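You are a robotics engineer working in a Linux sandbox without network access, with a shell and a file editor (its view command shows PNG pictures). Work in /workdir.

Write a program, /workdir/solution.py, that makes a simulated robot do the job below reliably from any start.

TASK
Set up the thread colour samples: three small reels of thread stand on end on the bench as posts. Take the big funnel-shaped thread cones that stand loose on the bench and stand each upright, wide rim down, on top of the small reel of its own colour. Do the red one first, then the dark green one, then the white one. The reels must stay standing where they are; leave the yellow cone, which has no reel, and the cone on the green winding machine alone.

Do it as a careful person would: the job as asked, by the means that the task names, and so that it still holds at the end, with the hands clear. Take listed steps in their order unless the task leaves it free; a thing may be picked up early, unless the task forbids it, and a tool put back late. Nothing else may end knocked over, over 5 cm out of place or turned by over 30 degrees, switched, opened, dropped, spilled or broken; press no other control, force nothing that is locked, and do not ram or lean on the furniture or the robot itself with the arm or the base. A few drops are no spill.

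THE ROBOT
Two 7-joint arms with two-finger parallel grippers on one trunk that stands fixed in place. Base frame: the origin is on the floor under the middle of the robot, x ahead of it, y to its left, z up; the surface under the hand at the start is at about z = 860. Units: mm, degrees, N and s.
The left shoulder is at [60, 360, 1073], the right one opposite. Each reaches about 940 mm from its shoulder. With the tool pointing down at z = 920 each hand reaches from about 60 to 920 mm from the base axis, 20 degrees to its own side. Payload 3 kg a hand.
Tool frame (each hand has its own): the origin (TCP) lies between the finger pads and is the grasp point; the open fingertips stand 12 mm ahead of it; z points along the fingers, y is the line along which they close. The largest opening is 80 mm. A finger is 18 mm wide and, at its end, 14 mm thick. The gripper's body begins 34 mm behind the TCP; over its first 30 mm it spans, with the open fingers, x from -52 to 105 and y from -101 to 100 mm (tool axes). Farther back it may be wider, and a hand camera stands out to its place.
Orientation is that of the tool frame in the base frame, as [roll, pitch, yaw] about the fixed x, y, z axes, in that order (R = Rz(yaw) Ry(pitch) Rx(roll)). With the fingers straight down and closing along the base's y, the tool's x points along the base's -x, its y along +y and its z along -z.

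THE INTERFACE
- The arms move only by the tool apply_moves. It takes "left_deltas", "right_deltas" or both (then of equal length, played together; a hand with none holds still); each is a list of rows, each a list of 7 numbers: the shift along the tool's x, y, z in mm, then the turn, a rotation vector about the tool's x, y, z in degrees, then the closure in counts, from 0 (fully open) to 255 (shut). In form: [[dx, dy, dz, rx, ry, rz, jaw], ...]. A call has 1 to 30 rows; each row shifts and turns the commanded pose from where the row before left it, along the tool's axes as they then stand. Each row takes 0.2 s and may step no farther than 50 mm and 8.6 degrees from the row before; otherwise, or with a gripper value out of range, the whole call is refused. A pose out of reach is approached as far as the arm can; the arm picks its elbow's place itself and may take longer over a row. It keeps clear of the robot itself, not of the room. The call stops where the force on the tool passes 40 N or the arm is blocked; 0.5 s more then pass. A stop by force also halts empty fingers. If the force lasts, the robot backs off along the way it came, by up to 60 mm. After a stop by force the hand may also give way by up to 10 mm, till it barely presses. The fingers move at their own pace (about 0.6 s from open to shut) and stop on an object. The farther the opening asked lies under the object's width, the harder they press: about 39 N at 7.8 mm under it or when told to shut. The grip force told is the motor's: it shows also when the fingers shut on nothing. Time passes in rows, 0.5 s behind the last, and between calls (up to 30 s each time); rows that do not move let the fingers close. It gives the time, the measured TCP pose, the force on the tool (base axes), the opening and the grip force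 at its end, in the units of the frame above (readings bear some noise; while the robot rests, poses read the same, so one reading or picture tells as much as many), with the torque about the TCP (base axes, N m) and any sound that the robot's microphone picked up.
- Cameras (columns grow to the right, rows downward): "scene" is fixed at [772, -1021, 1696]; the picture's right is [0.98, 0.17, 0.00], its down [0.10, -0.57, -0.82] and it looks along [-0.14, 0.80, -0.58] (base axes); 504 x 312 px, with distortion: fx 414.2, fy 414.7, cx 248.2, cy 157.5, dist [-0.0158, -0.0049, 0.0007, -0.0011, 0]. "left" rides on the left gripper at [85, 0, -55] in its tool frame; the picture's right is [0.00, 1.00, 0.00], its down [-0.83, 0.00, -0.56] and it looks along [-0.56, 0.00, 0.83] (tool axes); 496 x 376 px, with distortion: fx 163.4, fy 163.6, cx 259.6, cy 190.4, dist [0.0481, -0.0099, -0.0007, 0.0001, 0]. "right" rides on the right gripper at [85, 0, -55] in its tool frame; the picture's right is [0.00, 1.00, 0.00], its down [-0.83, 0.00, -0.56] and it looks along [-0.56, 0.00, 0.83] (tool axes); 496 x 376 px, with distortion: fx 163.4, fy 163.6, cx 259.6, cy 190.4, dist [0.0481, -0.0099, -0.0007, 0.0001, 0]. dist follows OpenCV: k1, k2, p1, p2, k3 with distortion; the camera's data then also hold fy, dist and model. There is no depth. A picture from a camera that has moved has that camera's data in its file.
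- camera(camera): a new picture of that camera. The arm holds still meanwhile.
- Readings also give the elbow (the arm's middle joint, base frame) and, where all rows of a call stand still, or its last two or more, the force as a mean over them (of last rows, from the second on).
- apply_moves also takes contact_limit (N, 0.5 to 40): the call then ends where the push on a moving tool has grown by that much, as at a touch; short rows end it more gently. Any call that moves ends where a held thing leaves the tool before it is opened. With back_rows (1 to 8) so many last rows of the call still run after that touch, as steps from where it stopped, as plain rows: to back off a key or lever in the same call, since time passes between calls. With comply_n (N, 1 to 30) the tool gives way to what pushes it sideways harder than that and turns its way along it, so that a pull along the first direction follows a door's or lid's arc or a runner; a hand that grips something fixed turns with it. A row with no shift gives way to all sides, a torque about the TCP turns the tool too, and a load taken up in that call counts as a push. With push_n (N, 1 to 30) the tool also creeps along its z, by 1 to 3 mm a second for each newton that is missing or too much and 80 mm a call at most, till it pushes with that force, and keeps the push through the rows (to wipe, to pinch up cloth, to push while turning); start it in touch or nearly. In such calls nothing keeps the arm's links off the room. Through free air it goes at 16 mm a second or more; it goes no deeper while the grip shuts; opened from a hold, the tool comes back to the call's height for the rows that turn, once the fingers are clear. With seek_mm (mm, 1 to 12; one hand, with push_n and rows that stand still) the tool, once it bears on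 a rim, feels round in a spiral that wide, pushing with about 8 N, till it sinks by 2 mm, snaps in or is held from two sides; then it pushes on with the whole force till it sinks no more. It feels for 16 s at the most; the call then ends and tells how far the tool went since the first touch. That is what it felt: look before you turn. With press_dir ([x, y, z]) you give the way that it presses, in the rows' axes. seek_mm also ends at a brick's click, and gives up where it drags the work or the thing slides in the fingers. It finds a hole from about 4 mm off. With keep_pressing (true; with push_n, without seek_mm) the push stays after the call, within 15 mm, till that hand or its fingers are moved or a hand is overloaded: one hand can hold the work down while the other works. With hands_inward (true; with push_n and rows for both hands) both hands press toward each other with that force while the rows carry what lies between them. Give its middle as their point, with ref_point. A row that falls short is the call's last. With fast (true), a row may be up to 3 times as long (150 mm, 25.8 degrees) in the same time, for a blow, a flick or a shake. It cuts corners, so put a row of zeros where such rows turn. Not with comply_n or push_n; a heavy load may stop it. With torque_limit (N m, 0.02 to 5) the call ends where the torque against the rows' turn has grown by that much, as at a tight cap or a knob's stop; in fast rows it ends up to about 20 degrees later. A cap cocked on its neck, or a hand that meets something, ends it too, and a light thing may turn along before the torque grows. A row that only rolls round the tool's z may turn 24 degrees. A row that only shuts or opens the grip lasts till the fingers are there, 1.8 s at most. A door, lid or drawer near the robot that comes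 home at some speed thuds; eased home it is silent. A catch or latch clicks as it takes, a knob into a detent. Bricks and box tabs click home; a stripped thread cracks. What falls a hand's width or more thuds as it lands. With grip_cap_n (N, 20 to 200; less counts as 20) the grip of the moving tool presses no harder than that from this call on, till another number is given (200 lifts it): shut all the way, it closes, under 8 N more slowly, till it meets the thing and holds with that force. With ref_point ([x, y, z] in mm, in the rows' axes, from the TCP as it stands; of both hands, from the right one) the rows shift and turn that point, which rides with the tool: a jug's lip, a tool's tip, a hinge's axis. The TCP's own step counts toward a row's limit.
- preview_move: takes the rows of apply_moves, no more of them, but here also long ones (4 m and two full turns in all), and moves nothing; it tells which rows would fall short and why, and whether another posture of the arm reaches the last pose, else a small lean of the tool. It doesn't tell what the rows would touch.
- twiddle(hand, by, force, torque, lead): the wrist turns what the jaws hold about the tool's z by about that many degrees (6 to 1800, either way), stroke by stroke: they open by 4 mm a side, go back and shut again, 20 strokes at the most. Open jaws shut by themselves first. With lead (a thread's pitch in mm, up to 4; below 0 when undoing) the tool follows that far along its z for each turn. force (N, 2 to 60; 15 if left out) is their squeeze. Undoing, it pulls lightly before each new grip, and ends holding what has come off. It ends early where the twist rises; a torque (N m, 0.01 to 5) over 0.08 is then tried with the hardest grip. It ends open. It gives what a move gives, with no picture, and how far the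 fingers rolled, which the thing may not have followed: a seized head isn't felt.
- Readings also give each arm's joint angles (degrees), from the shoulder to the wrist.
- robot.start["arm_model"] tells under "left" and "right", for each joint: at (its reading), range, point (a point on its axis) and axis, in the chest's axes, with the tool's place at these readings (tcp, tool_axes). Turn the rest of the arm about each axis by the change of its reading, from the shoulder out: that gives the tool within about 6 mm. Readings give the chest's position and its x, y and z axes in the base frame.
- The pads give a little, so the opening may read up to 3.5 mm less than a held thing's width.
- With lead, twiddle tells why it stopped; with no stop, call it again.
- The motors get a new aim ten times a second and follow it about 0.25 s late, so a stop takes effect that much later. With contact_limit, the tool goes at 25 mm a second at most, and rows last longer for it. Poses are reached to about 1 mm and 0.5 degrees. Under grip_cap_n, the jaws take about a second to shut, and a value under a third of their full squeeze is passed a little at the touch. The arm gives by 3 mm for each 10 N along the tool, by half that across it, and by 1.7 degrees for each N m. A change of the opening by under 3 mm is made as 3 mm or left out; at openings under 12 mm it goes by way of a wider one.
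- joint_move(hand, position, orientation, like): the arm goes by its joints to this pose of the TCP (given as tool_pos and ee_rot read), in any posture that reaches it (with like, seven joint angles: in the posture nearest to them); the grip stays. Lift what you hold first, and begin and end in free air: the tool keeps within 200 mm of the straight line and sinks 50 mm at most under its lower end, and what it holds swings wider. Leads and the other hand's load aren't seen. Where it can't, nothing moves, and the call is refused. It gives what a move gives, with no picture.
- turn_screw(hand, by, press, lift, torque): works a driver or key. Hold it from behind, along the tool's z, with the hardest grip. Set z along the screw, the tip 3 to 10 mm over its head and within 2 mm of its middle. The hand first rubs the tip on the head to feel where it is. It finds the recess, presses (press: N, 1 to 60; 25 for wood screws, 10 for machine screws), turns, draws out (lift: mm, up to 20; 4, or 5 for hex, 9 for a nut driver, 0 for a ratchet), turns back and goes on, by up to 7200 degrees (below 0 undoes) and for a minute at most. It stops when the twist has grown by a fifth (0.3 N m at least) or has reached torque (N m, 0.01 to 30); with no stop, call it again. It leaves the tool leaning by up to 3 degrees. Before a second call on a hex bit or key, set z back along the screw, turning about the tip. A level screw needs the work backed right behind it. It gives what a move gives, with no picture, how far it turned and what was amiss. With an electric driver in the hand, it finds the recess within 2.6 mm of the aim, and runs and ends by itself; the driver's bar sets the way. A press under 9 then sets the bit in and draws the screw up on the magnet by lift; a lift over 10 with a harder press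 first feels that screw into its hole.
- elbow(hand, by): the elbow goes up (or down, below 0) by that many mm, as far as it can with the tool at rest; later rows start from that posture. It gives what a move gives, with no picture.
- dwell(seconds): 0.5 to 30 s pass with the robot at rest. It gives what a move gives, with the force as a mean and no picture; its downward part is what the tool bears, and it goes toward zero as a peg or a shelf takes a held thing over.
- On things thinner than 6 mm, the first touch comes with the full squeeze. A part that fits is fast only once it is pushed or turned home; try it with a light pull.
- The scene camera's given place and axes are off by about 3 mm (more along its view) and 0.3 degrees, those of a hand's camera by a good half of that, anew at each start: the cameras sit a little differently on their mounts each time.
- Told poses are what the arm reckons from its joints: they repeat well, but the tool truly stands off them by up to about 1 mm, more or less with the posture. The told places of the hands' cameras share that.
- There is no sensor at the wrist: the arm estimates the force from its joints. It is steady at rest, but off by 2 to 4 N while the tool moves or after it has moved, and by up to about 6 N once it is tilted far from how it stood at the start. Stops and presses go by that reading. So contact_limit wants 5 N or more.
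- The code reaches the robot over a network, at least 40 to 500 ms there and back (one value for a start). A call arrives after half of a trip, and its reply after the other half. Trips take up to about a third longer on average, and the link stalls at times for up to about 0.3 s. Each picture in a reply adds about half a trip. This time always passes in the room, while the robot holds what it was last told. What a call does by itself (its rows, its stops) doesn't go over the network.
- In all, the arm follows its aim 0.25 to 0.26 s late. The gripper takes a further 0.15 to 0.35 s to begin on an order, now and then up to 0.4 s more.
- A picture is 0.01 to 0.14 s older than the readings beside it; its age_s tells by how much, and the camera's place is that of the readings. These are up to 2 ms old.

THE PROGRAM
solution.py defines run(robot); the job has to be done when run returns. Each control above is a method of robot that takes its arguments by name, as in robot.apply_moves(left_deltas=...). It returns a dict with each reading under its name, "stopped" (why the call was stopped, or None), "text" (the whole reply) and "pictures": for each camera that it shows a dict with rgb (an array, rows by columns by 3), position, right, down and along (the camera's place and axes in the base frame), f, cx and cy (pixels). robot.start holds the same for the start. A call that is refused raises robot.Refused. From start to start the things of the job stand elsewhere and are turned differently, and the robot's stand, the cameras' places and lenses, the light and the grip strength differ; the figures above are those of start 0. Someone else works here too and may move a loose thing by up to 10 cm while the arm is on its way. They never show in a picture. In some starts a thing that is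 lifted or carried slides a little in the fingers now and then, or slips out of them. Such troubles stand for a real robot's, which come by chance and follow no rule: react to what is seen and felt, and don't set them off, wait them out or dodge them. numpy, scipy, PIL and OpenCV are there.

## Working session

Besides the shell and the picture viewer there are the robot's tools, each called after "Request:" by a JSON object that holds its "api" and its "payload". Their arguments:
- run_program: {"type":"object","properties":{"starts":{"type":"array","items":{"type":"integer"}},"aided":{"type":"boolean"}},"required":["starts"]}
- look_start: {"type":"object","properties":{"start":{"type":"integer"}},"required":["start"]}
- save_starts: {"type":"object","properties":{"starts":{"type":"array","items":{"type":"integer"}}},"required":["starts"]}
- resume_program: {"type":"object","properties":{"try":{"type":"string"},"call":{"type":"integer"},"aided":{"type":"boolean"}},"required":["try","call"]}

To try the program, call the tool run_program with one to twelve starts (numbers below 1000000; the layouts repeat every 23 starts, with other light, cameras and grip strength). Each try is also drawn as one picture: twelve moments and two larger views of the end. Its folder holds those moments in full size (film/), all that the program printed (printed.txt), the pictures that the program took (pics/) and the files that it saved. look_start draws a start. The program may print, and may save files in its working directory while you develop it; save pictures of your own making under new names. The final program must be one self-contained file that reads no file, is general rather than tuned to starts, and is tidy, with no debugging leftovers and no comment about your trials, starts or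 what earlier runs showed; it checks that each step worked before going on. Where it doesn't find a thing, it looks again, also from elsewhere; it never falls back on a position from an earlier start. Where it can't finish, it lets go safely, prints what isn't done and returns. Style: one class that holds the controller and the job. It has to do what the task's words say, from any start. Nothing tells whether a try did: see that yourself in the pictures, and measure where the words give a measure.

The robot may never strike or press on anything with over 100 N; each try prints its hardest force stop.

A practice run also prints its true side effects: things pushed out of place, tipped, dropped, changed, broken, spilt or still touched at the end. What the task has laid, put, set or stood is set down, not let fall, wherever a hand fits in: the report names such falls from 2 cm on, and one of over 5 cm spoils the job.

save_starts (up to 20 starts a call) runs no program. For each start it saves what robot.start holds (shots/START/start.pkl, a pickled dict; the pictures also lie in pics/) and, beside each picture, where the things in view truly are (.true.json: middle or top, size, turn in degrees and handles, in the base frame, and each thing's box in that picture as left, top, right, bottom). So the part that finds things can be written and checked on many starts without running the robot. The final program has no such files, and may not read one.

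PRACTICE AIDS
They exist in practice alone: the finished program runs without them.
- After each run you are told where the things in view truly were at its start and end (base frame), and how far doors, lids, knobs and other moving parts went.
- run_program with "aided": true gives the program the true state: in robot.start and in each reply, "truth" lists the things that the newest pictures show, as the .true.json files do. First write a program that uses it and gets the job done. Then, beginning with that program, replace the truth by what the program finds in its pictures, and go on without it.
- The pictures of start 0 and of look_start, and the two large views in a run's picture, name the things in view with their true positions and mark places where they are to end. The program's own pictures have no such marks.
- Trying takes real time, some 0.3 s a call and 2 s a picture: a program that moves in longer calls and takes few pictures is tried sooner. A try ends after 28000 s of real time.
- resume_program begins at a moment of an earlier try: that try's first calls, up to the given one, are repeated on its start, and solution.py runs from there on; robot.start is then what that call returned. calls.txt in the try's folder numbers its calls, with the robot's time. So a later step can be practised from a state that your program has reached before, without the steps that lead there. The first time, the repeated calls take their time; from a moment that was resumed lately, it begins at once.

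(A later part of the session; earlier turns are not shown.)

View /workdir/v/hands0.png

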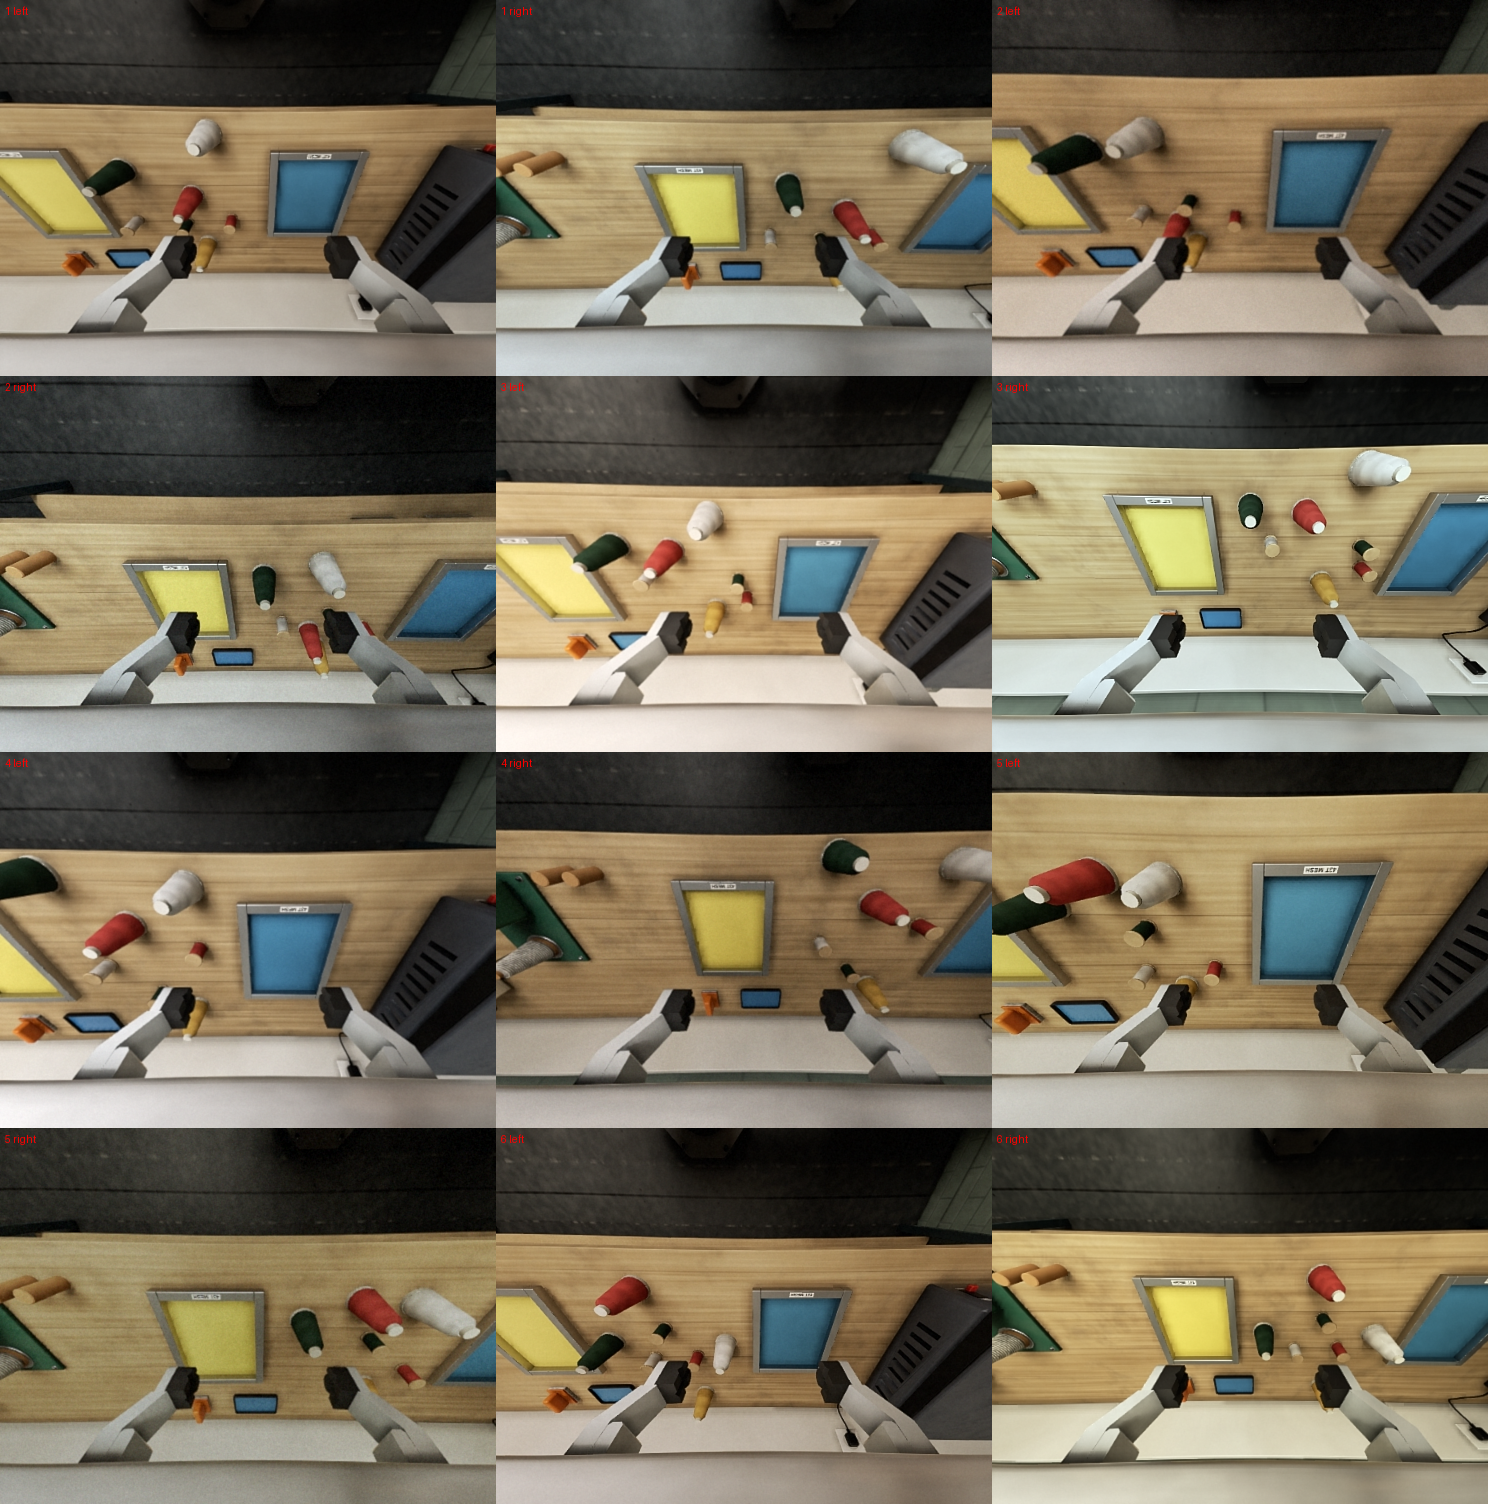

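View /workdir/v/z.png

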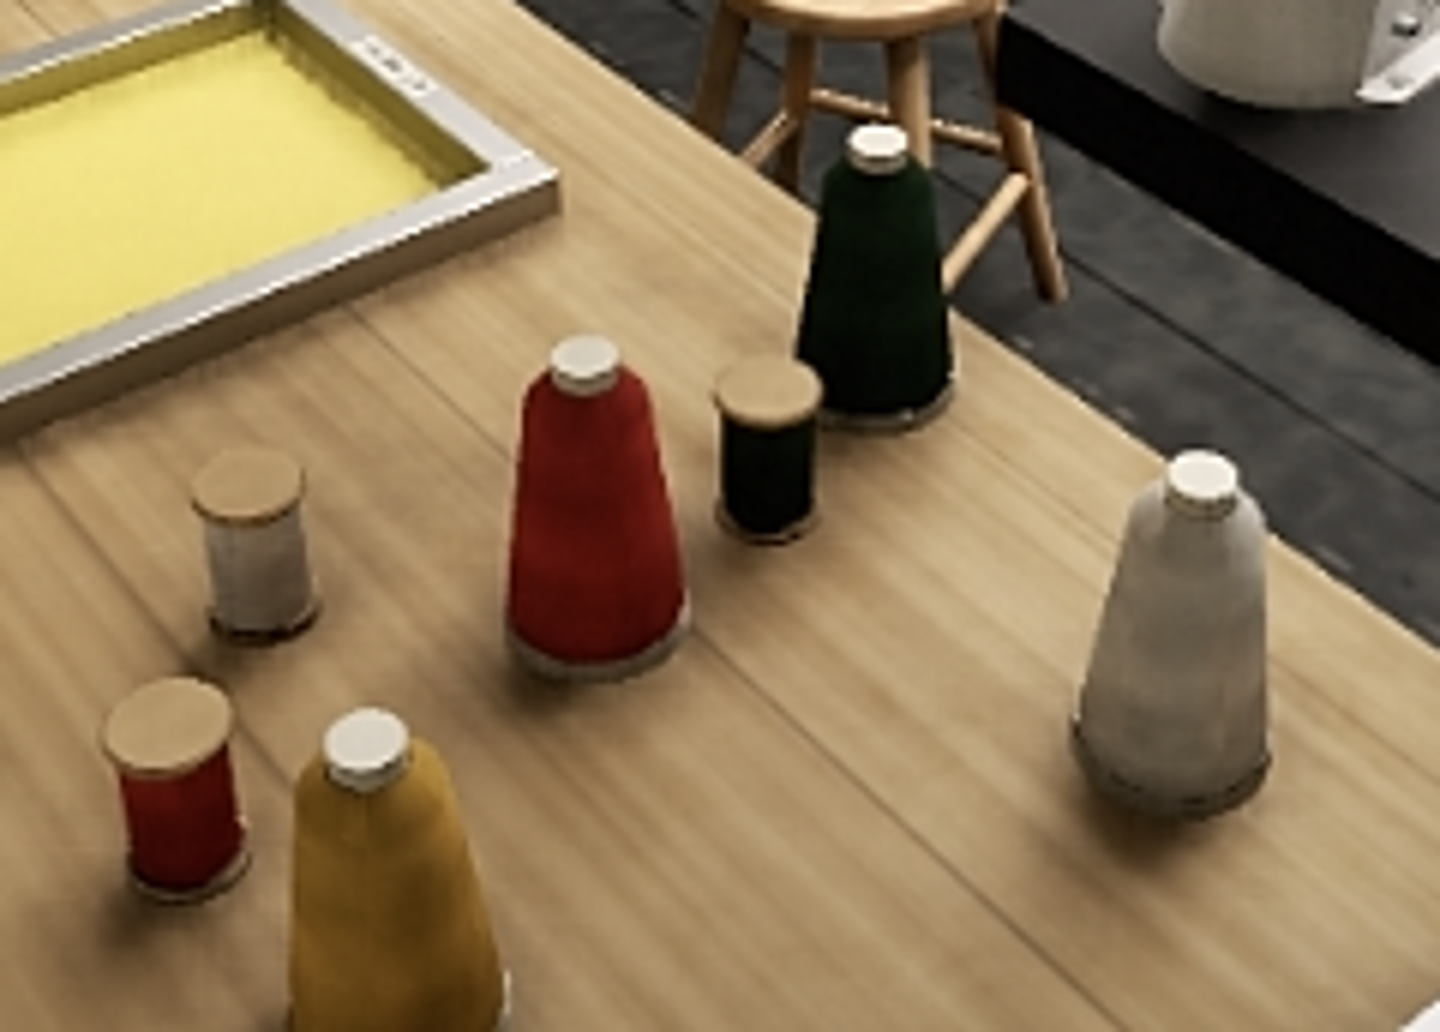

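```bash
cd /workdir; cat > an2.py <<'E'
import pickle, json, numpy as np
for s in range(23):
    th=[]
    for c in ('scene','left','right'):
        t=json.load(open(f'shots/{s}/pics/000_{c}.true.json'))['things']
        if len(t)>len(th): th=t
    out=[]
    for i in range(6):
        c=np.array(th[i]['centre'][:2])
        out.append(f"{'cr'[i%2]}{'RGW'[i//2]} L{np.hypot(*(c-[60,360])):4.0f} R{np.hypot(*(c-[60,-360])):4.0f}")
    P=np.array([t['centre'][:2] for t in th[:6]])
    D=np.linalg.norm(P[:,None]-P[None],axis=2)+np.eye(6)*1e4
    print(f'{s:2d}',' | '.join(out), 'mind',round(D.min()))
E
python3 an2.py; python3 -c "import torch" ; python3 -c "import mujoco"; python3 -c "import matplotlib; print('mpl')"; python3 --version
```

```text
 0 cR L 687 R 739 | rR L 876 R 870 | cG L 714 R 545 | rG L 910 R 822 | cW L 551 R 659 | rW L1007 R 822 mind 100
 1 cR L 783 R 745 | rR L 825 R 885 | cG L 820 R 608 | rG L 906 R 838 | cW L 584 R 632 | rW L 988 R 787 mind 125
 2 cR L 941 R 920 | rR L 862 R 978 | cG L 829 R 652 | rG L 844 R 864 | cW L 711 R 676 | rW L 948 R 851 mind 98
 3 cR L 699 R 653 | rR L 767 R 903 | cG L 778 R 586 | rG L 705 R 829 | cW L 558 R 646 | rW L 814 R 695 mind 77
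 4 cR L 725 R 660 | rR L 709 R 794 | cG L 728 R 510 | rG L 922 R 874 | cW L 567 R 675 | rW L 890 R 738 mind 155
 5 cR L 696 R 639 | rR L 819 R 937 | cG L 816 R 642 | rG L 759 R 761 | cW L 635 R 711 | rW L 900 R 864 mind 122
 6 cR L 674 R 616 | rR L 831 R 881 | cG L 900 R 732 | rG L 759 R 743 | cW L 749 R 888 | rW L 899 R 830 mind 113
 7 cR L 714 R 640 | rR L 667 R 771 | cG L 682 R 712 | rG L 957 R 898 | cW L 546 R 747 | rW L 891 R 793 mind 78
 8 cR L 560 R 656 | rR L 860 R 978 | cG L 894 R 867 | rG L 785 R 797 | cW L 649 R 628 | rW L 963 R 844 mind 108
 9 cR L 942 R 813 | rR L 916 R 955 | cG L 707 R 601 | rG L 824 R 829 | cW L 580 R 723 | rW L 929 R 893 mind 98
10 cR L 811 R 711 | rR L 945 R 871 | cG L 712 R 543 | rG L 749 R 633 | cW L 622 R 692 | rW L 929 R 777 mind 82
11 cR L 693 R 841 | rR L 661 R 734 | cG L 787 R 619 | rG L 704 R 676 | cW L 571 R 683 | rW L 889 R 762 mind 91
12 cR L 625 R 672 | rR L 843 R 968 | cG L 695 R 549 | rG L 787 R 788 | cW L 568 R 725 | rW L 861 R 835 mind 74
13 cR L 678 R 615 | rR L 680 R 794 | cG L 801 R 633 | rG L 789 R 720 | cW L 540 R 665 | rW L 884 R 770 mind 95
14 cR L 736 R 569 | rR L 759 R 894 | cG L 832 R 662 | rG L 603 R 671 | cW L 685 R 815 | rW L 899 R 924 mind 86
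15 cR L 873 R 759 | rR L 784 R 839 | cG L 819 R 629 | rG L 719 R 747 | cW L 649 R 759 | rW L 988 R 859 mind 89
16 cR L 799 R 898 | rR L 895 R 906 | cG L 744 R 592 | rG L 694 R 649 | cW L 650 R 807 | rW L 781 R 685 mind 87
17 cR L 762 R 857 | rR L 879 R 912 | cG L 767 R 600 | rG L 933 R 815 | cW L 637 R 715 | rW L1018 R 849 mind 92
18 cR L 904 R 947 | rR L 921 R1027 | cG L 804 R 651 | rG L 939 R 900 | cW L 764 R 895 | rW L 882 R 803 mind 98
19 cR L 764 R 825 | rR L 835 R 936 | cG L 805 R 633 | rG L 884 R 864 | cW L 632 R 679 | rW L 917 R 789 mind 111
20 cR L 726 R 658 | rR L 726 R 842 | cG L 751 R 569 | rG L 920 R 856 | cW L 601 R 767 | rW L1012 R 886 mind 103
21 cR L 785 R 733 | rR L 543 R 649 | cG L 693 R 528 | rG L 744 R 615 | cW L 651 R 672 | rW L1001 R 812 mind 89
22 cR L 580 R 709 | rR L 859 R 964 | cG L 696 R 520 | rG L 867 R 879 | cW L 762 R 840 | rW L 884 R 784 mind 111
Python 3.13.15Traceback (most recent call last):
  File "<string>", line 1, in <module>
    import torch
ModuleNotFoundError: No module named 'torch'
Traceback (most recent call last):
  File "<string>", line 1, in <module>
    import matplotlib; print('mpl')
    ^^^^^^^^^^^^^^^^^
ModuleNotFoundError: No module named 'matplotlib'
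```

View /workdir/v/scenes1.png

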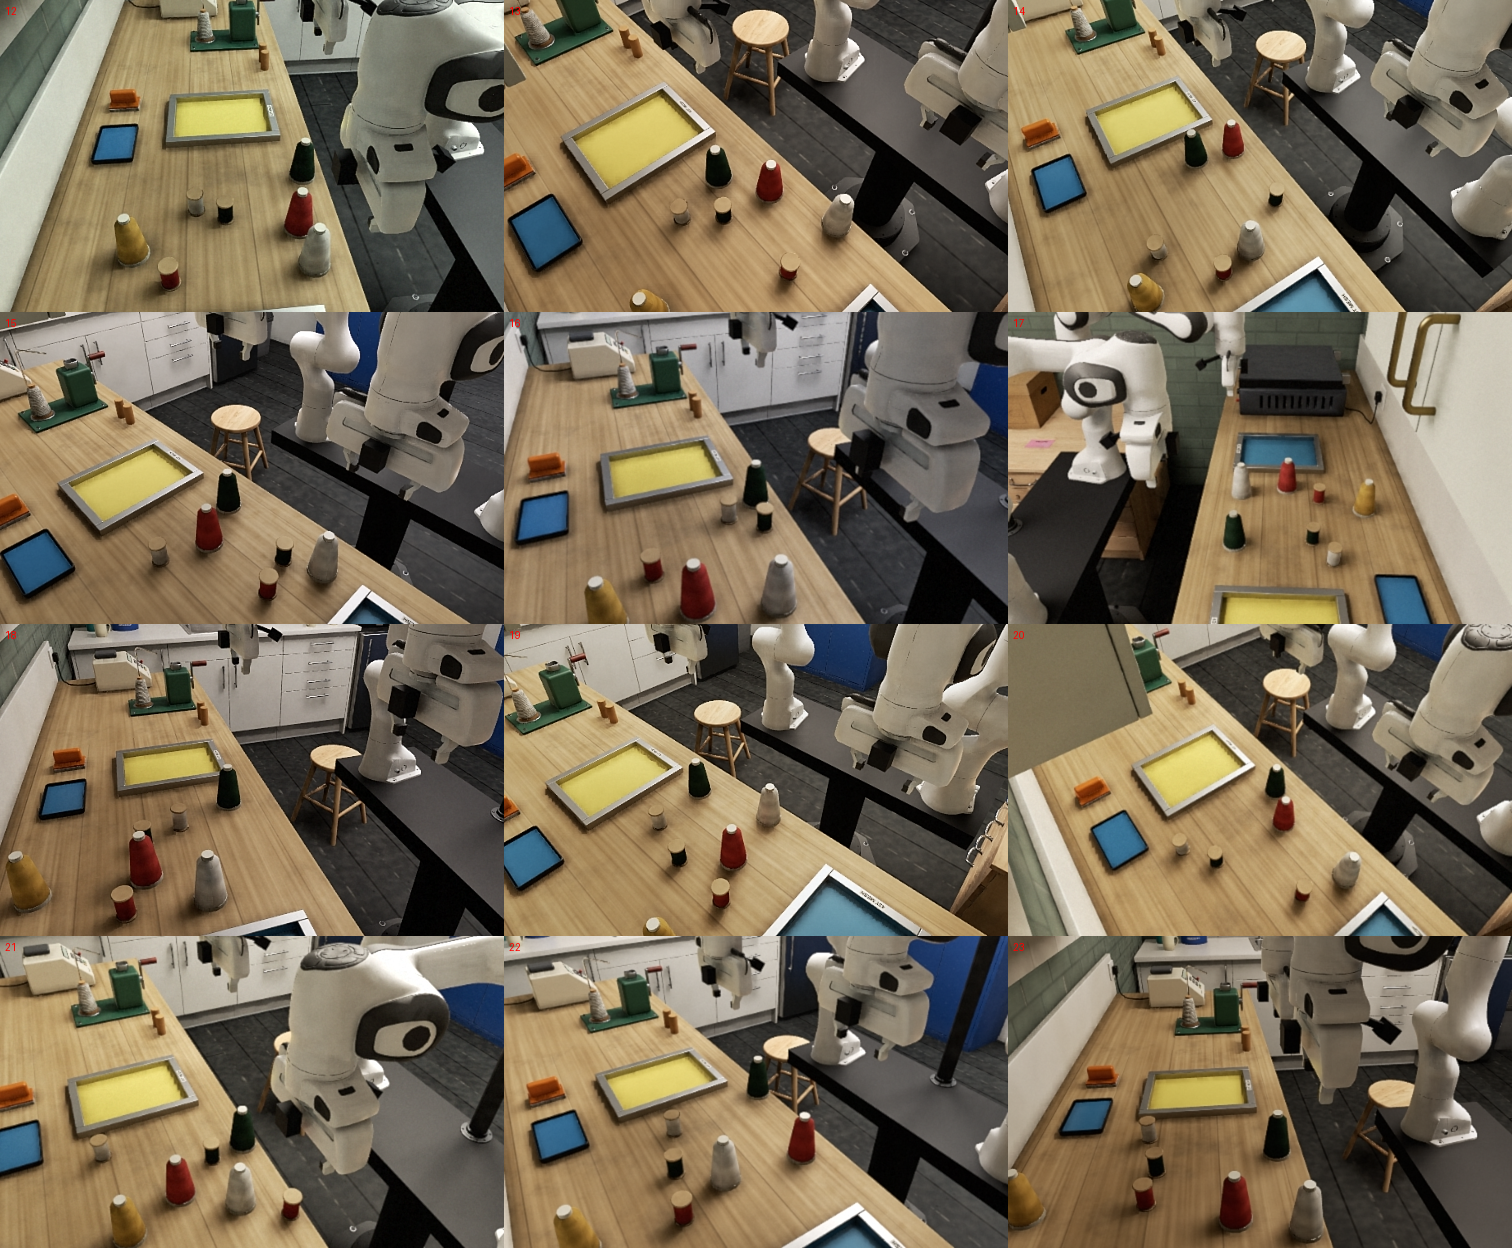

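```bash
cd /workdir; cat > kin0.py <<'E'
import pickle, numpy as np
from scipy.spatial.transform import Rotation as Rot
np.set_printoptions(precision=2,suppress=True,linewidth=150)
def fk(m,q):
    R=np.eye(3); t=np.zeros(3); P=[];A=[]
    for p,a,q0,qi in zip(m['point'],m['axis'],m['at'],q):
        p=np.array(p);a=np.array(a);a=a/np.linalg.norm(a)
        P.append(R@p+t);A.append(R@a)
        r=Rot.from_rotvec(a*np.radians(qi-q0)).as_matrix()
        t=t+R@(p-r@p); R=R@r
    return R@np.array(m['tcp'])+t, R@np.array(m['tool_axes']).T, np.array(P),np.array(A)
if __name__=='__main__':
    d=pickle.load(open('shots/0/start.pkl','rb'))
    for h in ('left','right'):
        m=d['arm_model'][h]
        p,R,P,A=fk(m,np.zeros(7)); print(h,p);print(R);print(np.c_[P,A])
        for s in range(1,5):
            e=pickle.load(open(f'shots/{s}/start.pkl','rb'))
            p,R,P,A=fk(m,e[h+'_joint angles']); print(p+[0,0,1073]-e[h+'_tool_pos'], e[h+'_joint angles'], P[3]+[0,0,1073]-e[h+'_elbow'])
    # cupboard corner
    import cv2
    def ray(s,uv):
        c=pickle.load(open(f'shots/{s}/start.pkl','rb'))['pictures']['scene']
        x=cv2.undistortPoints(np.array([[uv]],float),np.array([[c['f'],0,c['cx']],[0,c['fy'],c['cy']],[0,0,1]]),c['dist'])[0,0]
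        return c['position'],x[0]*c['right']+x[1]*c['down']+c['along']
    for s,uv in [(20,(143,91)),(20,(0,144)),(1,(115,62)),(1,(0,84)),(4,(108,64)),(4,(0,88)),(0,(385,0)),(0,(504,250)),(17,(385,103))]:
        o,r=ray(s,uv); print(s,uv,[ (o+r*(z-o[2])/r[2]).round() for z in (1300,1400,1450)])
E
python3 kin0.py
```

```text
left [-27.93 360.02 907.05]
[[ 1. -0.  0.]
 [ 0.  1.  0.]
 [-0. -0.  1.]]
[[ 60.   360.     0.     0.     0.    -1.  ]
 [ 60.   360.     0.    -0.     1.     0.  ]
 [ 60.01 360.   315.97  -0.     0.    -1.  ]
 [142.51 359.99 316.03  -0.     1.    -0.  ]
 [ 60.08 359.99 700.05  -0.    -0.    -1.  ]
 [ 60.08 359.99 700.05  -0.     1.    -0.  ]
 [-27.96 359.99 807.05  -0.    -0.    -1.  ]]
[0.41 0.48 0.23] [16.0, -11.5, 5.9, 108.3, 1.1, 83.0, 21.8] [ 0.5  -0.06  0.25]
[-0.21 -0.15 -0.17] [11.3, 5.8, 4.9, 93.6, -0.5, 80.7, 16.2] [ 0.03 -0.2   0.01]
[-0.08  0.65  0.85] [11.2, -16.0, 9.1, 115.7, 2.5, 80.0, 19.6] [-0.17 -0.11  0.24]
[ 0.22 -0.52  0.18] [6.0, -11.3, 7.0, 117.7, 1.4, 73.5, 12.4] [0.12 0.17 0.05]
right [ -28.01 -359.97  906.93]
[[ 1. -0. -0.]
 [ 0.  1. -0.]
 [ 0.  0.  1.]]
[[  60.   -360.      0.      0.      0.      1.  ]
 [  60.   -360.      0.     -0.      1.      0.  ]
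 [  60.02 -359.99  315.96   -0.      0.      1.  ]
 [ 142.51 -360.03  315.97   -0.      1.     -0.  ]
 [  60.   -359.99  699.9    -0.      0.      1.  ]
 [  60.   -359.99  699.9     0.      1.     -0.  ]
 [ -28.05 -359.97  806.93   -0.     -0.      1.  ]]
[ 0.1  -0.34 -0.41] [3.3, -19.5, 4.2, 124.3, 1.4, 75.2, 6.9] [-0.4   0.4   0.31]
[-0.18  0.08  0.07] [10.3, -15.6, 9.3, 122.0, 2.6, 73.4, 18.6] [0.19 0.02 0.22]
[0.1  0.11 0.07] [13.9, 0.4, 4.7, 92.6, 0.0, 87.0, 18.6] [ 0.15 -0.28  0.38]
[-0.03  0.3  -0.17] [-0.3, -8.4, -0.7, 103.9, -0.1, 84.5, -1.0] [ 0.36 -0.02 -0.37]
20 (143, 91) [array([ 885., -196., 1300.]), array([ 918.,  -74., 1400.]), array([ 935.,  -13., 1450.])]
20 (0, 144) [array([1124., -219., 1300.]), array([1098.,  -92., 1400.]), array([1085.,  -28., 1450.])]
1 (115, 62) [array([ 920., -273., 1300.]), array([ 920., -133., 1400.]), array([ 920.,  -63., 1450.])]
1 (0, 84) [array([1185., -291., 1300.]), array([1143., -148., 1400.]), array([1122.,  -77., 1450.])]
4 (108, 64) [array([ 876., -356., 1300.]), array([ 915., -145., 1400.]), array([ 935.,  -39., 1450.])]
4 (0, 88) [array([1137., -366., 1300.]), array([1123., -153., 1400.]), array([1116.,  -46., 1450.])]
0 (385, 0) [array([ 992.,  597., 1300.]), array([ 937.,  189., 1400.]), array([ 909.,  -16., 1450.])]
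0 (504, 250) [array([1030., -612., 1300.]), array([ 965., -715., 1400.]), array([ 932., -767., 1450.])]
17 (385, 103) [array([ 977., -208., 1300.]), array([ 912., -407., 1400.]), array([ 880., -507., 1450.])]
```

```bash
cd /workdir; cat > an3.py <<'E'
import pickle, numpy as np, cv2
from scipy.spatial.transform import Rotation as Rot
def proj(c,P):
    X=(np.atleast_2d(P)-c['position'])@np.array([c['right'],c['down'],c['along']]).T
    K=np.array([[c['f'],0,c['cx']],[0,c['fy'],c['cy']],[0,0,1]])
    return cv2.projectPoints(X,np.zeros(3),np.zeros(3),K,np.array(c['dist']))[0][:,0]
ims=[]
for s,h,box in [(9,'right',(40,0,260,200)),(3,'right',(90,0,310,200))]:
    d=pickle.load(open(f'shots/{s}/start.pkl','rb')); c=d['pictures']['scene']
    S=4
    im=cv2.resize(c['rgb'][box[1]:box[3],box[0]:box[2]],None,fx=S,fy=S,interpolation=cv2.INTER_CUBIC)
    R=Rot.from_euler('xyz',d[h+'_ee_rot'],degrees=True).as_matrix(); p=np.array(d[h+'_tool_pos'])
    for x in range(-60,141,20):
        for z in range(-160,21,20):
            uv=(proj(c,p+R@[x,0,z])[0]+0.5-box[:2])*S
            cv2.circle(im,tuple(int(v) for v in uv),2,(255,0,0) if x and z else (0,255,0),-1)
    uv=(proj(c,p+R@[85,0,-55])[0]+0.5-box[:2])*S; cv2.circle(im,tuple(int(v) for v in uv),4,(0,255,255),-1)
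    ims.append(im)
cv2.imwrite('v/z.png',np.hstack(ims)[...,::-1])
E
python3 an3.py
```

```text
(no output)
```

View /workdir/v/z.png

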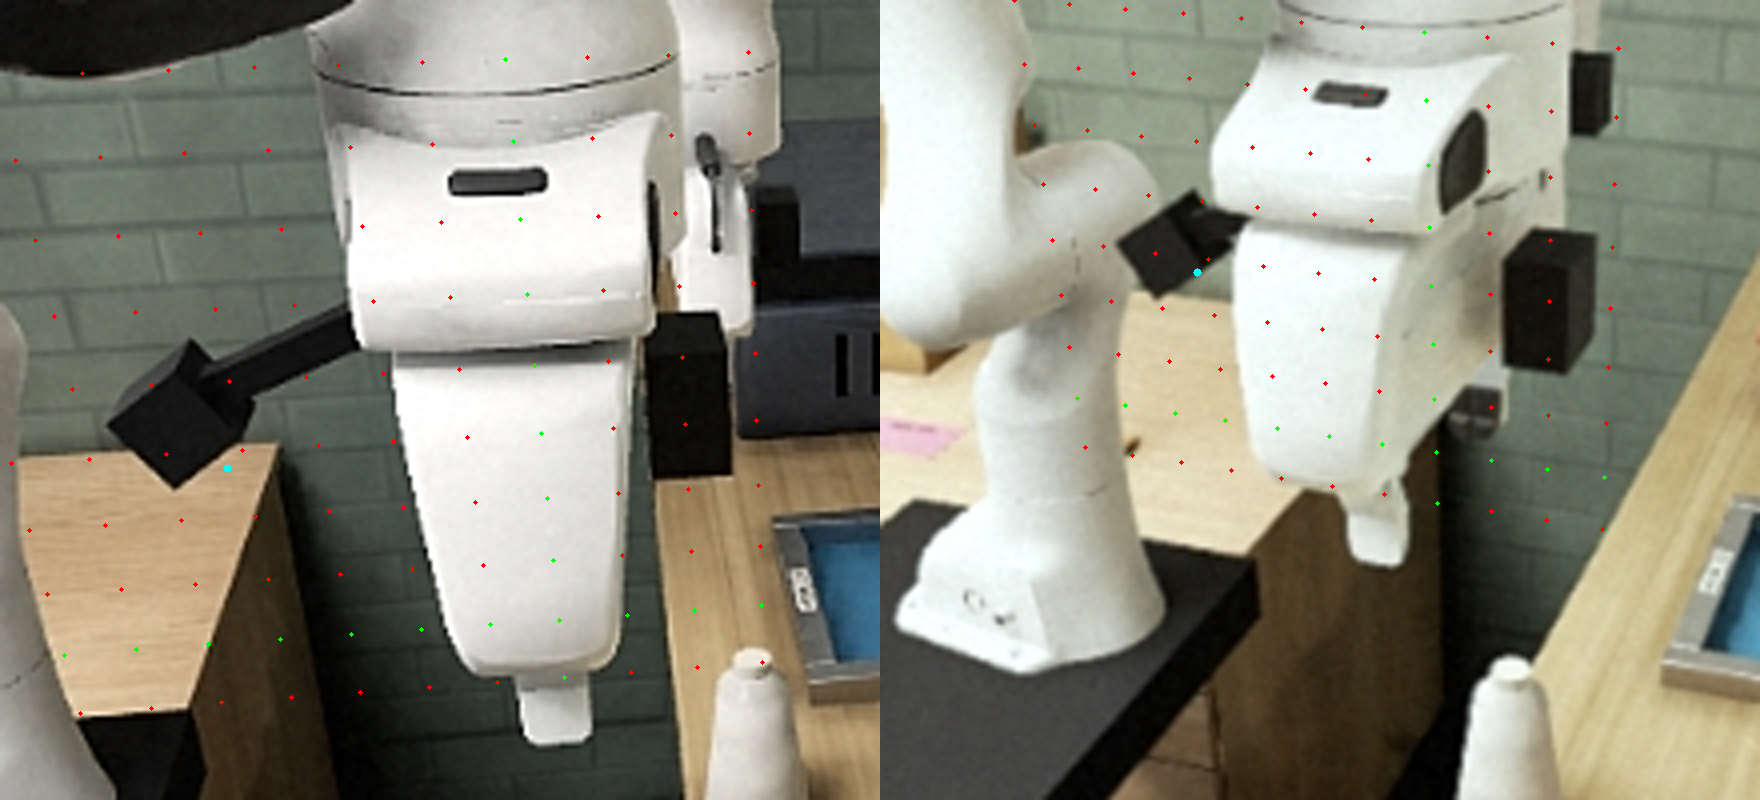

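```bash
cd /workdir; cat > solution.py <<'E'
import numpy as np, pickle
from scipy.spatial.transform import Rotation as Rot
np.set_printoptions(precision=1,suppress=True,linewidth=200)
SH={'left':np.array([60,360.]),'right':np.array([60,-360.])}
def ori(az,tilt,flip=False):
    R=Rot.from_euler('z',az,degrees=True)*Rot.from_euler('y',-tilt,degrees=True)*Rot.from_matrix(np.diag([-1.,1,-1]))
    if flip: R=R*Rot.from_euler('z',180,degrees=True)
    return R
class P:
    def __init__(s,robot): s.r=robot; s.last=robot.start; s.jaw={'left':0,'right':0}; s.log=[]
    def pose(s,h): return np.array(s.last[h+'_tool_pos']),Rot.from_euler('xyz',s.last[h+'_ee_rot'],degrees=True)
    def note(s,tag,h):
        l=s.last
        print(tag,h,l['clock'],l[h+'_tool_pos'],l[h+'_ee_rot'],'q',l[h+'_joint angles'],'el',l[h+'_elbow'],'F',l[h+'_force'],l[h+'_gripper_width'],l[h+'_grasp_force'],l['stopped'], list(l.get('pictures',{})))
    def go(s,h,p,R,step=40,ang=8,tag='',**kw):
        p0,R0=s.pose(h); p=np.array(p,float)
        rv=(R0.inv()*R).as_rotvec(degrees=True)
        n=int(max(1,np.ceil(np.linalg.norm(p-p0)/step),np.ceil(np.linalg.norm(rv)/ang)))
        rows=[];Rc=R0
        for i in range(n):
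            rows.append([*Rc.inv().apply((p-p0)/n),*(rv/n),s.jaw[h]]); Rc=Rc*Rot.from_rotvec(rv/n,degrees=True)
        rows=[[float(v) for v in r] for r in rows]
        for i in range(0,n,30):
            s.last=s.r.apply_moves(**{h+'_deltas':rows[i:i+30]},**kw)
            if s.last['stopped']: break
        s.note(tag,h); print('   err',s.pose(h)[0]-p,(s.pose(h)[1].inv()*R).as_rotvec(degrees=True))
    def grip(s,h,j,**kw):
        s.jaw[h]=j; s.last=s.r.apply_moves(**{h+'_deltas':[[0,0,0,0,0,0,j]]},**kw); s.note('grip',h); print(s.last['text'])
    def pic(s,*cams):
        for c in cams:
            r=s.r.camera(camera=c); s.log.append((c,r))
def run(robot):
    s=P(robot); T=robot.start['truth']; print(T)
    if isinstance(T,dict): T=T['things']
    cone=np.array(T[0]['centre'][:2]); reel=np.array(T[1]['centre'][:2])
    h='left'
    az=lambda p:np.degrees(np.arctan2(*(p-SH[h])[::-1]))
    s.go('right',[600,-200,1150],ori(30,10),tag='eye'); s.pic('right')
    print(s.last['text']); print(s.log[-1][1].keys(), s.log[-1][1]['text'])
    for t,d in [(0,700),(0,770),(20,840),(30,875),(40,900),(48,921),(55,930),(55,950)]:
        a=-14; p=[*(SH[h]+d*np.array([np.cos(np.radians(a)),np.sin(np.radians(a))])),1040]
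        s.go(h,p,ori(a,t),tag=f'reach {t} {d}')
    s.pic('scene','left','right')
    s.go(h,[700,200,1150],ori(-14,0),tag='back')
    s.go(h,[700,200,1150],ori(-14-90,0),tag='flip'); s.go(h,[700,200,1150],ori(-14,0,True),tag='flip')
    s.pic('scene','left','right')
    for t,d in [(20,840),(48,921)]:
        a=-14; p=[*(SH[h]+d*np.array([np.cos(np.radians(a)),np.sin(np.radians(a))])),1040]
        s.go(h,p,ori(a,t,True),tag=f'reach {t} {d}')
    s.pic('scene','left','right')
    s.go(h,[700,200,1150],ori(-14,0,True),tag='back');s.go(h,[700,200,1150],ori(-14-90,0),tag='flip');s.go(h,[700,200,1150],ori(-14,0),tag='back')
    t=22
    R=ori(az(cone),t); g=np.array([*cone,949])
    s.go(h,g+[0,0,120]-R.apply([0,0,30]),R,tag='pre'); s.pic('left')
    s.go(h,g-R.apply([0,0,50]),R,tag='pre'); s.pic('left')
    s.go(h,g,R,step=15,tag='at'); s.pic('left')
    s.grip(h,255); s.pic('left','right')
    s.go(h,g+[0,0,130],R,step=20,tag='lift'); s.pic('left','right')
    R=ori(az(reel),t); g=np.array([*reel,1009])
    s.go(h,g+[0,0,70],R,step=25,tag='over'); s.pic('left')
    s.go(h,g+[0,0,15],R,step=15,tag='over'); s.pic('left','right','scene')
    s.go(h,g+[0,0,-10],R,step=1.5,tag='down',contact_limit=5); print(s.last['text']); s.pic('left','right')
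    s.last=robot.dwell(seconds=0.5); s.note('dwell',h)
    s.grip(h,0); s.pic('left')
    p,_=s.pose(h)
    s.go(h,p-R.apply([0,0,60]),R,step=15,tag='off'); s.pic('left','right','scene')
    pickle.dump(s.log,open('log.pkl','wb'))
E
```

```text
(no output)
```

Request:
{"api": "run_program", "payload": {"starts": [1], "aided": true}}

```text
start 1: the program ran to its end; ended at 60 s after 55 calls; force stops 0; side effects: none; picture: runs/003_start1/film.png
truly, at the start (base frame, mm): thread cone middle [733.0, -40.0, 917.0], turned 21.0 degrees; reel of thread middle [833.0, 71.0, 890.0], turned 37.0 degrees; thread cone middle [649.0, -211.0, 917.0], turned -173.0 degrees; reel of thread middle [851.0, -82.0, 890.0], turned -90.0 degrees; thread cone middle [549.0, 40.0, 917.0], turned -69.0 degrees; reel of thread middle [839.0, -248.0, 890.0], turned 102.0 degrees; bare screen middle [750.0, -450.0, 871.0], turned -90.0 degrees
truly, at the end (base frame, mm): thread cone middle [833.0, 71.0, 977.0], turned 31.0 degrees; reel of thread middle [833.0, 71.0, 890.0], turned 36.0 degrees; thread cone middle [649.0, -211.0, 917.0], turned -173.0 degrees; reel of thread middle [851.0, -82.0, 890.0], turned -90.0 degrees; thread cone middle [549.0, 40.0, 917.0], turned -69.0 degrees; reel of thread middle [839.0, -248.0, 890.0], turned 102.0 degrees; thread cone middle [960.0, -31.0, 917.0], turned 180.0 degrees; coated screen middle [750.0, 320.0, 871.0], turned -90.0 degrees; bare screen middle [750.0, -450.0, 871.0], turned -90.0 degrees
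275.1, 1240.0] F [-0.7, 0.7, 0.1] 44.7 41.1 stopped in row 14 (left hand): the force on the tool changed by as much as was asked; the commanded pose now lies on the row's line, as far along as the tool got []
   err [-0.1  0.6  9.7] [ 0.  -0.1 -0.2]
clock: 53.9
left_tool_pos: [832.9, 71.6, 1008.7]
left_ee_rot: [179.9, 21.9, 159.3]
left_force: [-0.7, 0.7, 0.1]
left_moment: [-0.03, 0.2, 0.09]
left_gripper_width: 44.7
left_grasp_force: 41.1
left_joint angles: [15.5, 44.7, 7.5, 68.2, -7.0, 45.5, 3.1]
left_elbow: [327.1, 275.1, 1240.0]
right_tool_pos: [600.0, -199.8, 1149.8]
right_ee_rot: [180.0, 9.9, -150.0]
right_force: [-1.7, 0.7, -0.7]
right_moment: [-0.07, -0.06, -0.11]
right_gripper_width: 80.0
right_grasp_force: 0.1
right_joint angles: [9.4, -5.2, 6.3, 115.5, 3.5, 60.2, -15.8]
right_elbow: [110.9, -343.1, 1395.1]
left joints allow a turn about the tool's z of: [230.0, -130.0]
chest position: [0.0, 0.2, 1073.0]
chest axes: [[1.0, 0.0, 0.0], [0.0, 1.0, 0.0], [0.0, 0.0, 1.0]]
stopped in row 14 (left hand): the force on the tool changed by as much as was asked; the commanded pose now lies on the row's line, as far along as the tool got
dwell left 55.6 [832.8, 71.6, 1008.7] [179.9, 21.8, 159.3] q [15.5, 44.7, 7.5, 68.2, -7.0, 45.6, 3.1] el [328.0, 275.1, 1240.0] F [-1.0, 0.8, 0.1] 44.7 41.7 None []
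grip left 57.0 [832.8, 71.6, 1008.6] [179.9, 21.8, 159.3] q [15.5, 44.7, 7.5, 68.2, -7.1, 45.6, 3.1] el [328.0, 275.1, 1240.0] F [-0.9, 0.8, -0.5] 79.8 0.0 None []
clock: 57.0
left_tool_pos: [832.8, 71.6, 1008.6]
left_ee_rot: [179.9, 21.8, 159.3]
left_force: [-0.9, 0.8, -0.5]
left_mean force: [-0.97, 0.78, -0.41]
left_moment: [0.01, 0.22, 0.07]
left_gripper_width: 79.8
left_grasp_force: 0.0
left_joint angles: [15.5, 44.7, 7.5, 68.2, -7.1, 45.6, 3.1]
left_elbow: [328.0, 275.1, 1240.0]
right_tool_pos: [600.0, -199.8, 1149.8]
right_ee_rot: [180.0, 9.9, -150.0]
right_force: [-1.7, 0.8, -0.6]
right_mean force: [-1.78, 0.76, -0.6]
right_moment: [-0.08, -0.03, -0.12]
right_gripper_width: 80.0
right_grasp_force: 0.0
right_joint angles: [9.4, -5.2, 6.3, 115.5, 3.5, 60.2, -15.8]
right_elbow: [110.9, -343.1, 1395.1]
left joints allow a turn about the tool's z of: [230.0, -130.0]
chest position: [0.0, 0.2, 1073.0]
chest axes: [[1.0, 0.0, 0.0], [0.0, 1.0, 0.0], [0.0, 0.0, 1.0]]
off left 58.9 [811.5, 79.9, 1063.7] [179.9, 21.9, 159.8] q [14.9, 36.7, 7.8, 73.6, -6.5, 48.1, 3.5] el [303.0, 284.1, 1277.1] F [0.5, 0.9, -0.5] 79.8 0.1 None []
   err [-0.2  0.4 -0.5] [ 0.2 -0.1  0.3]
```

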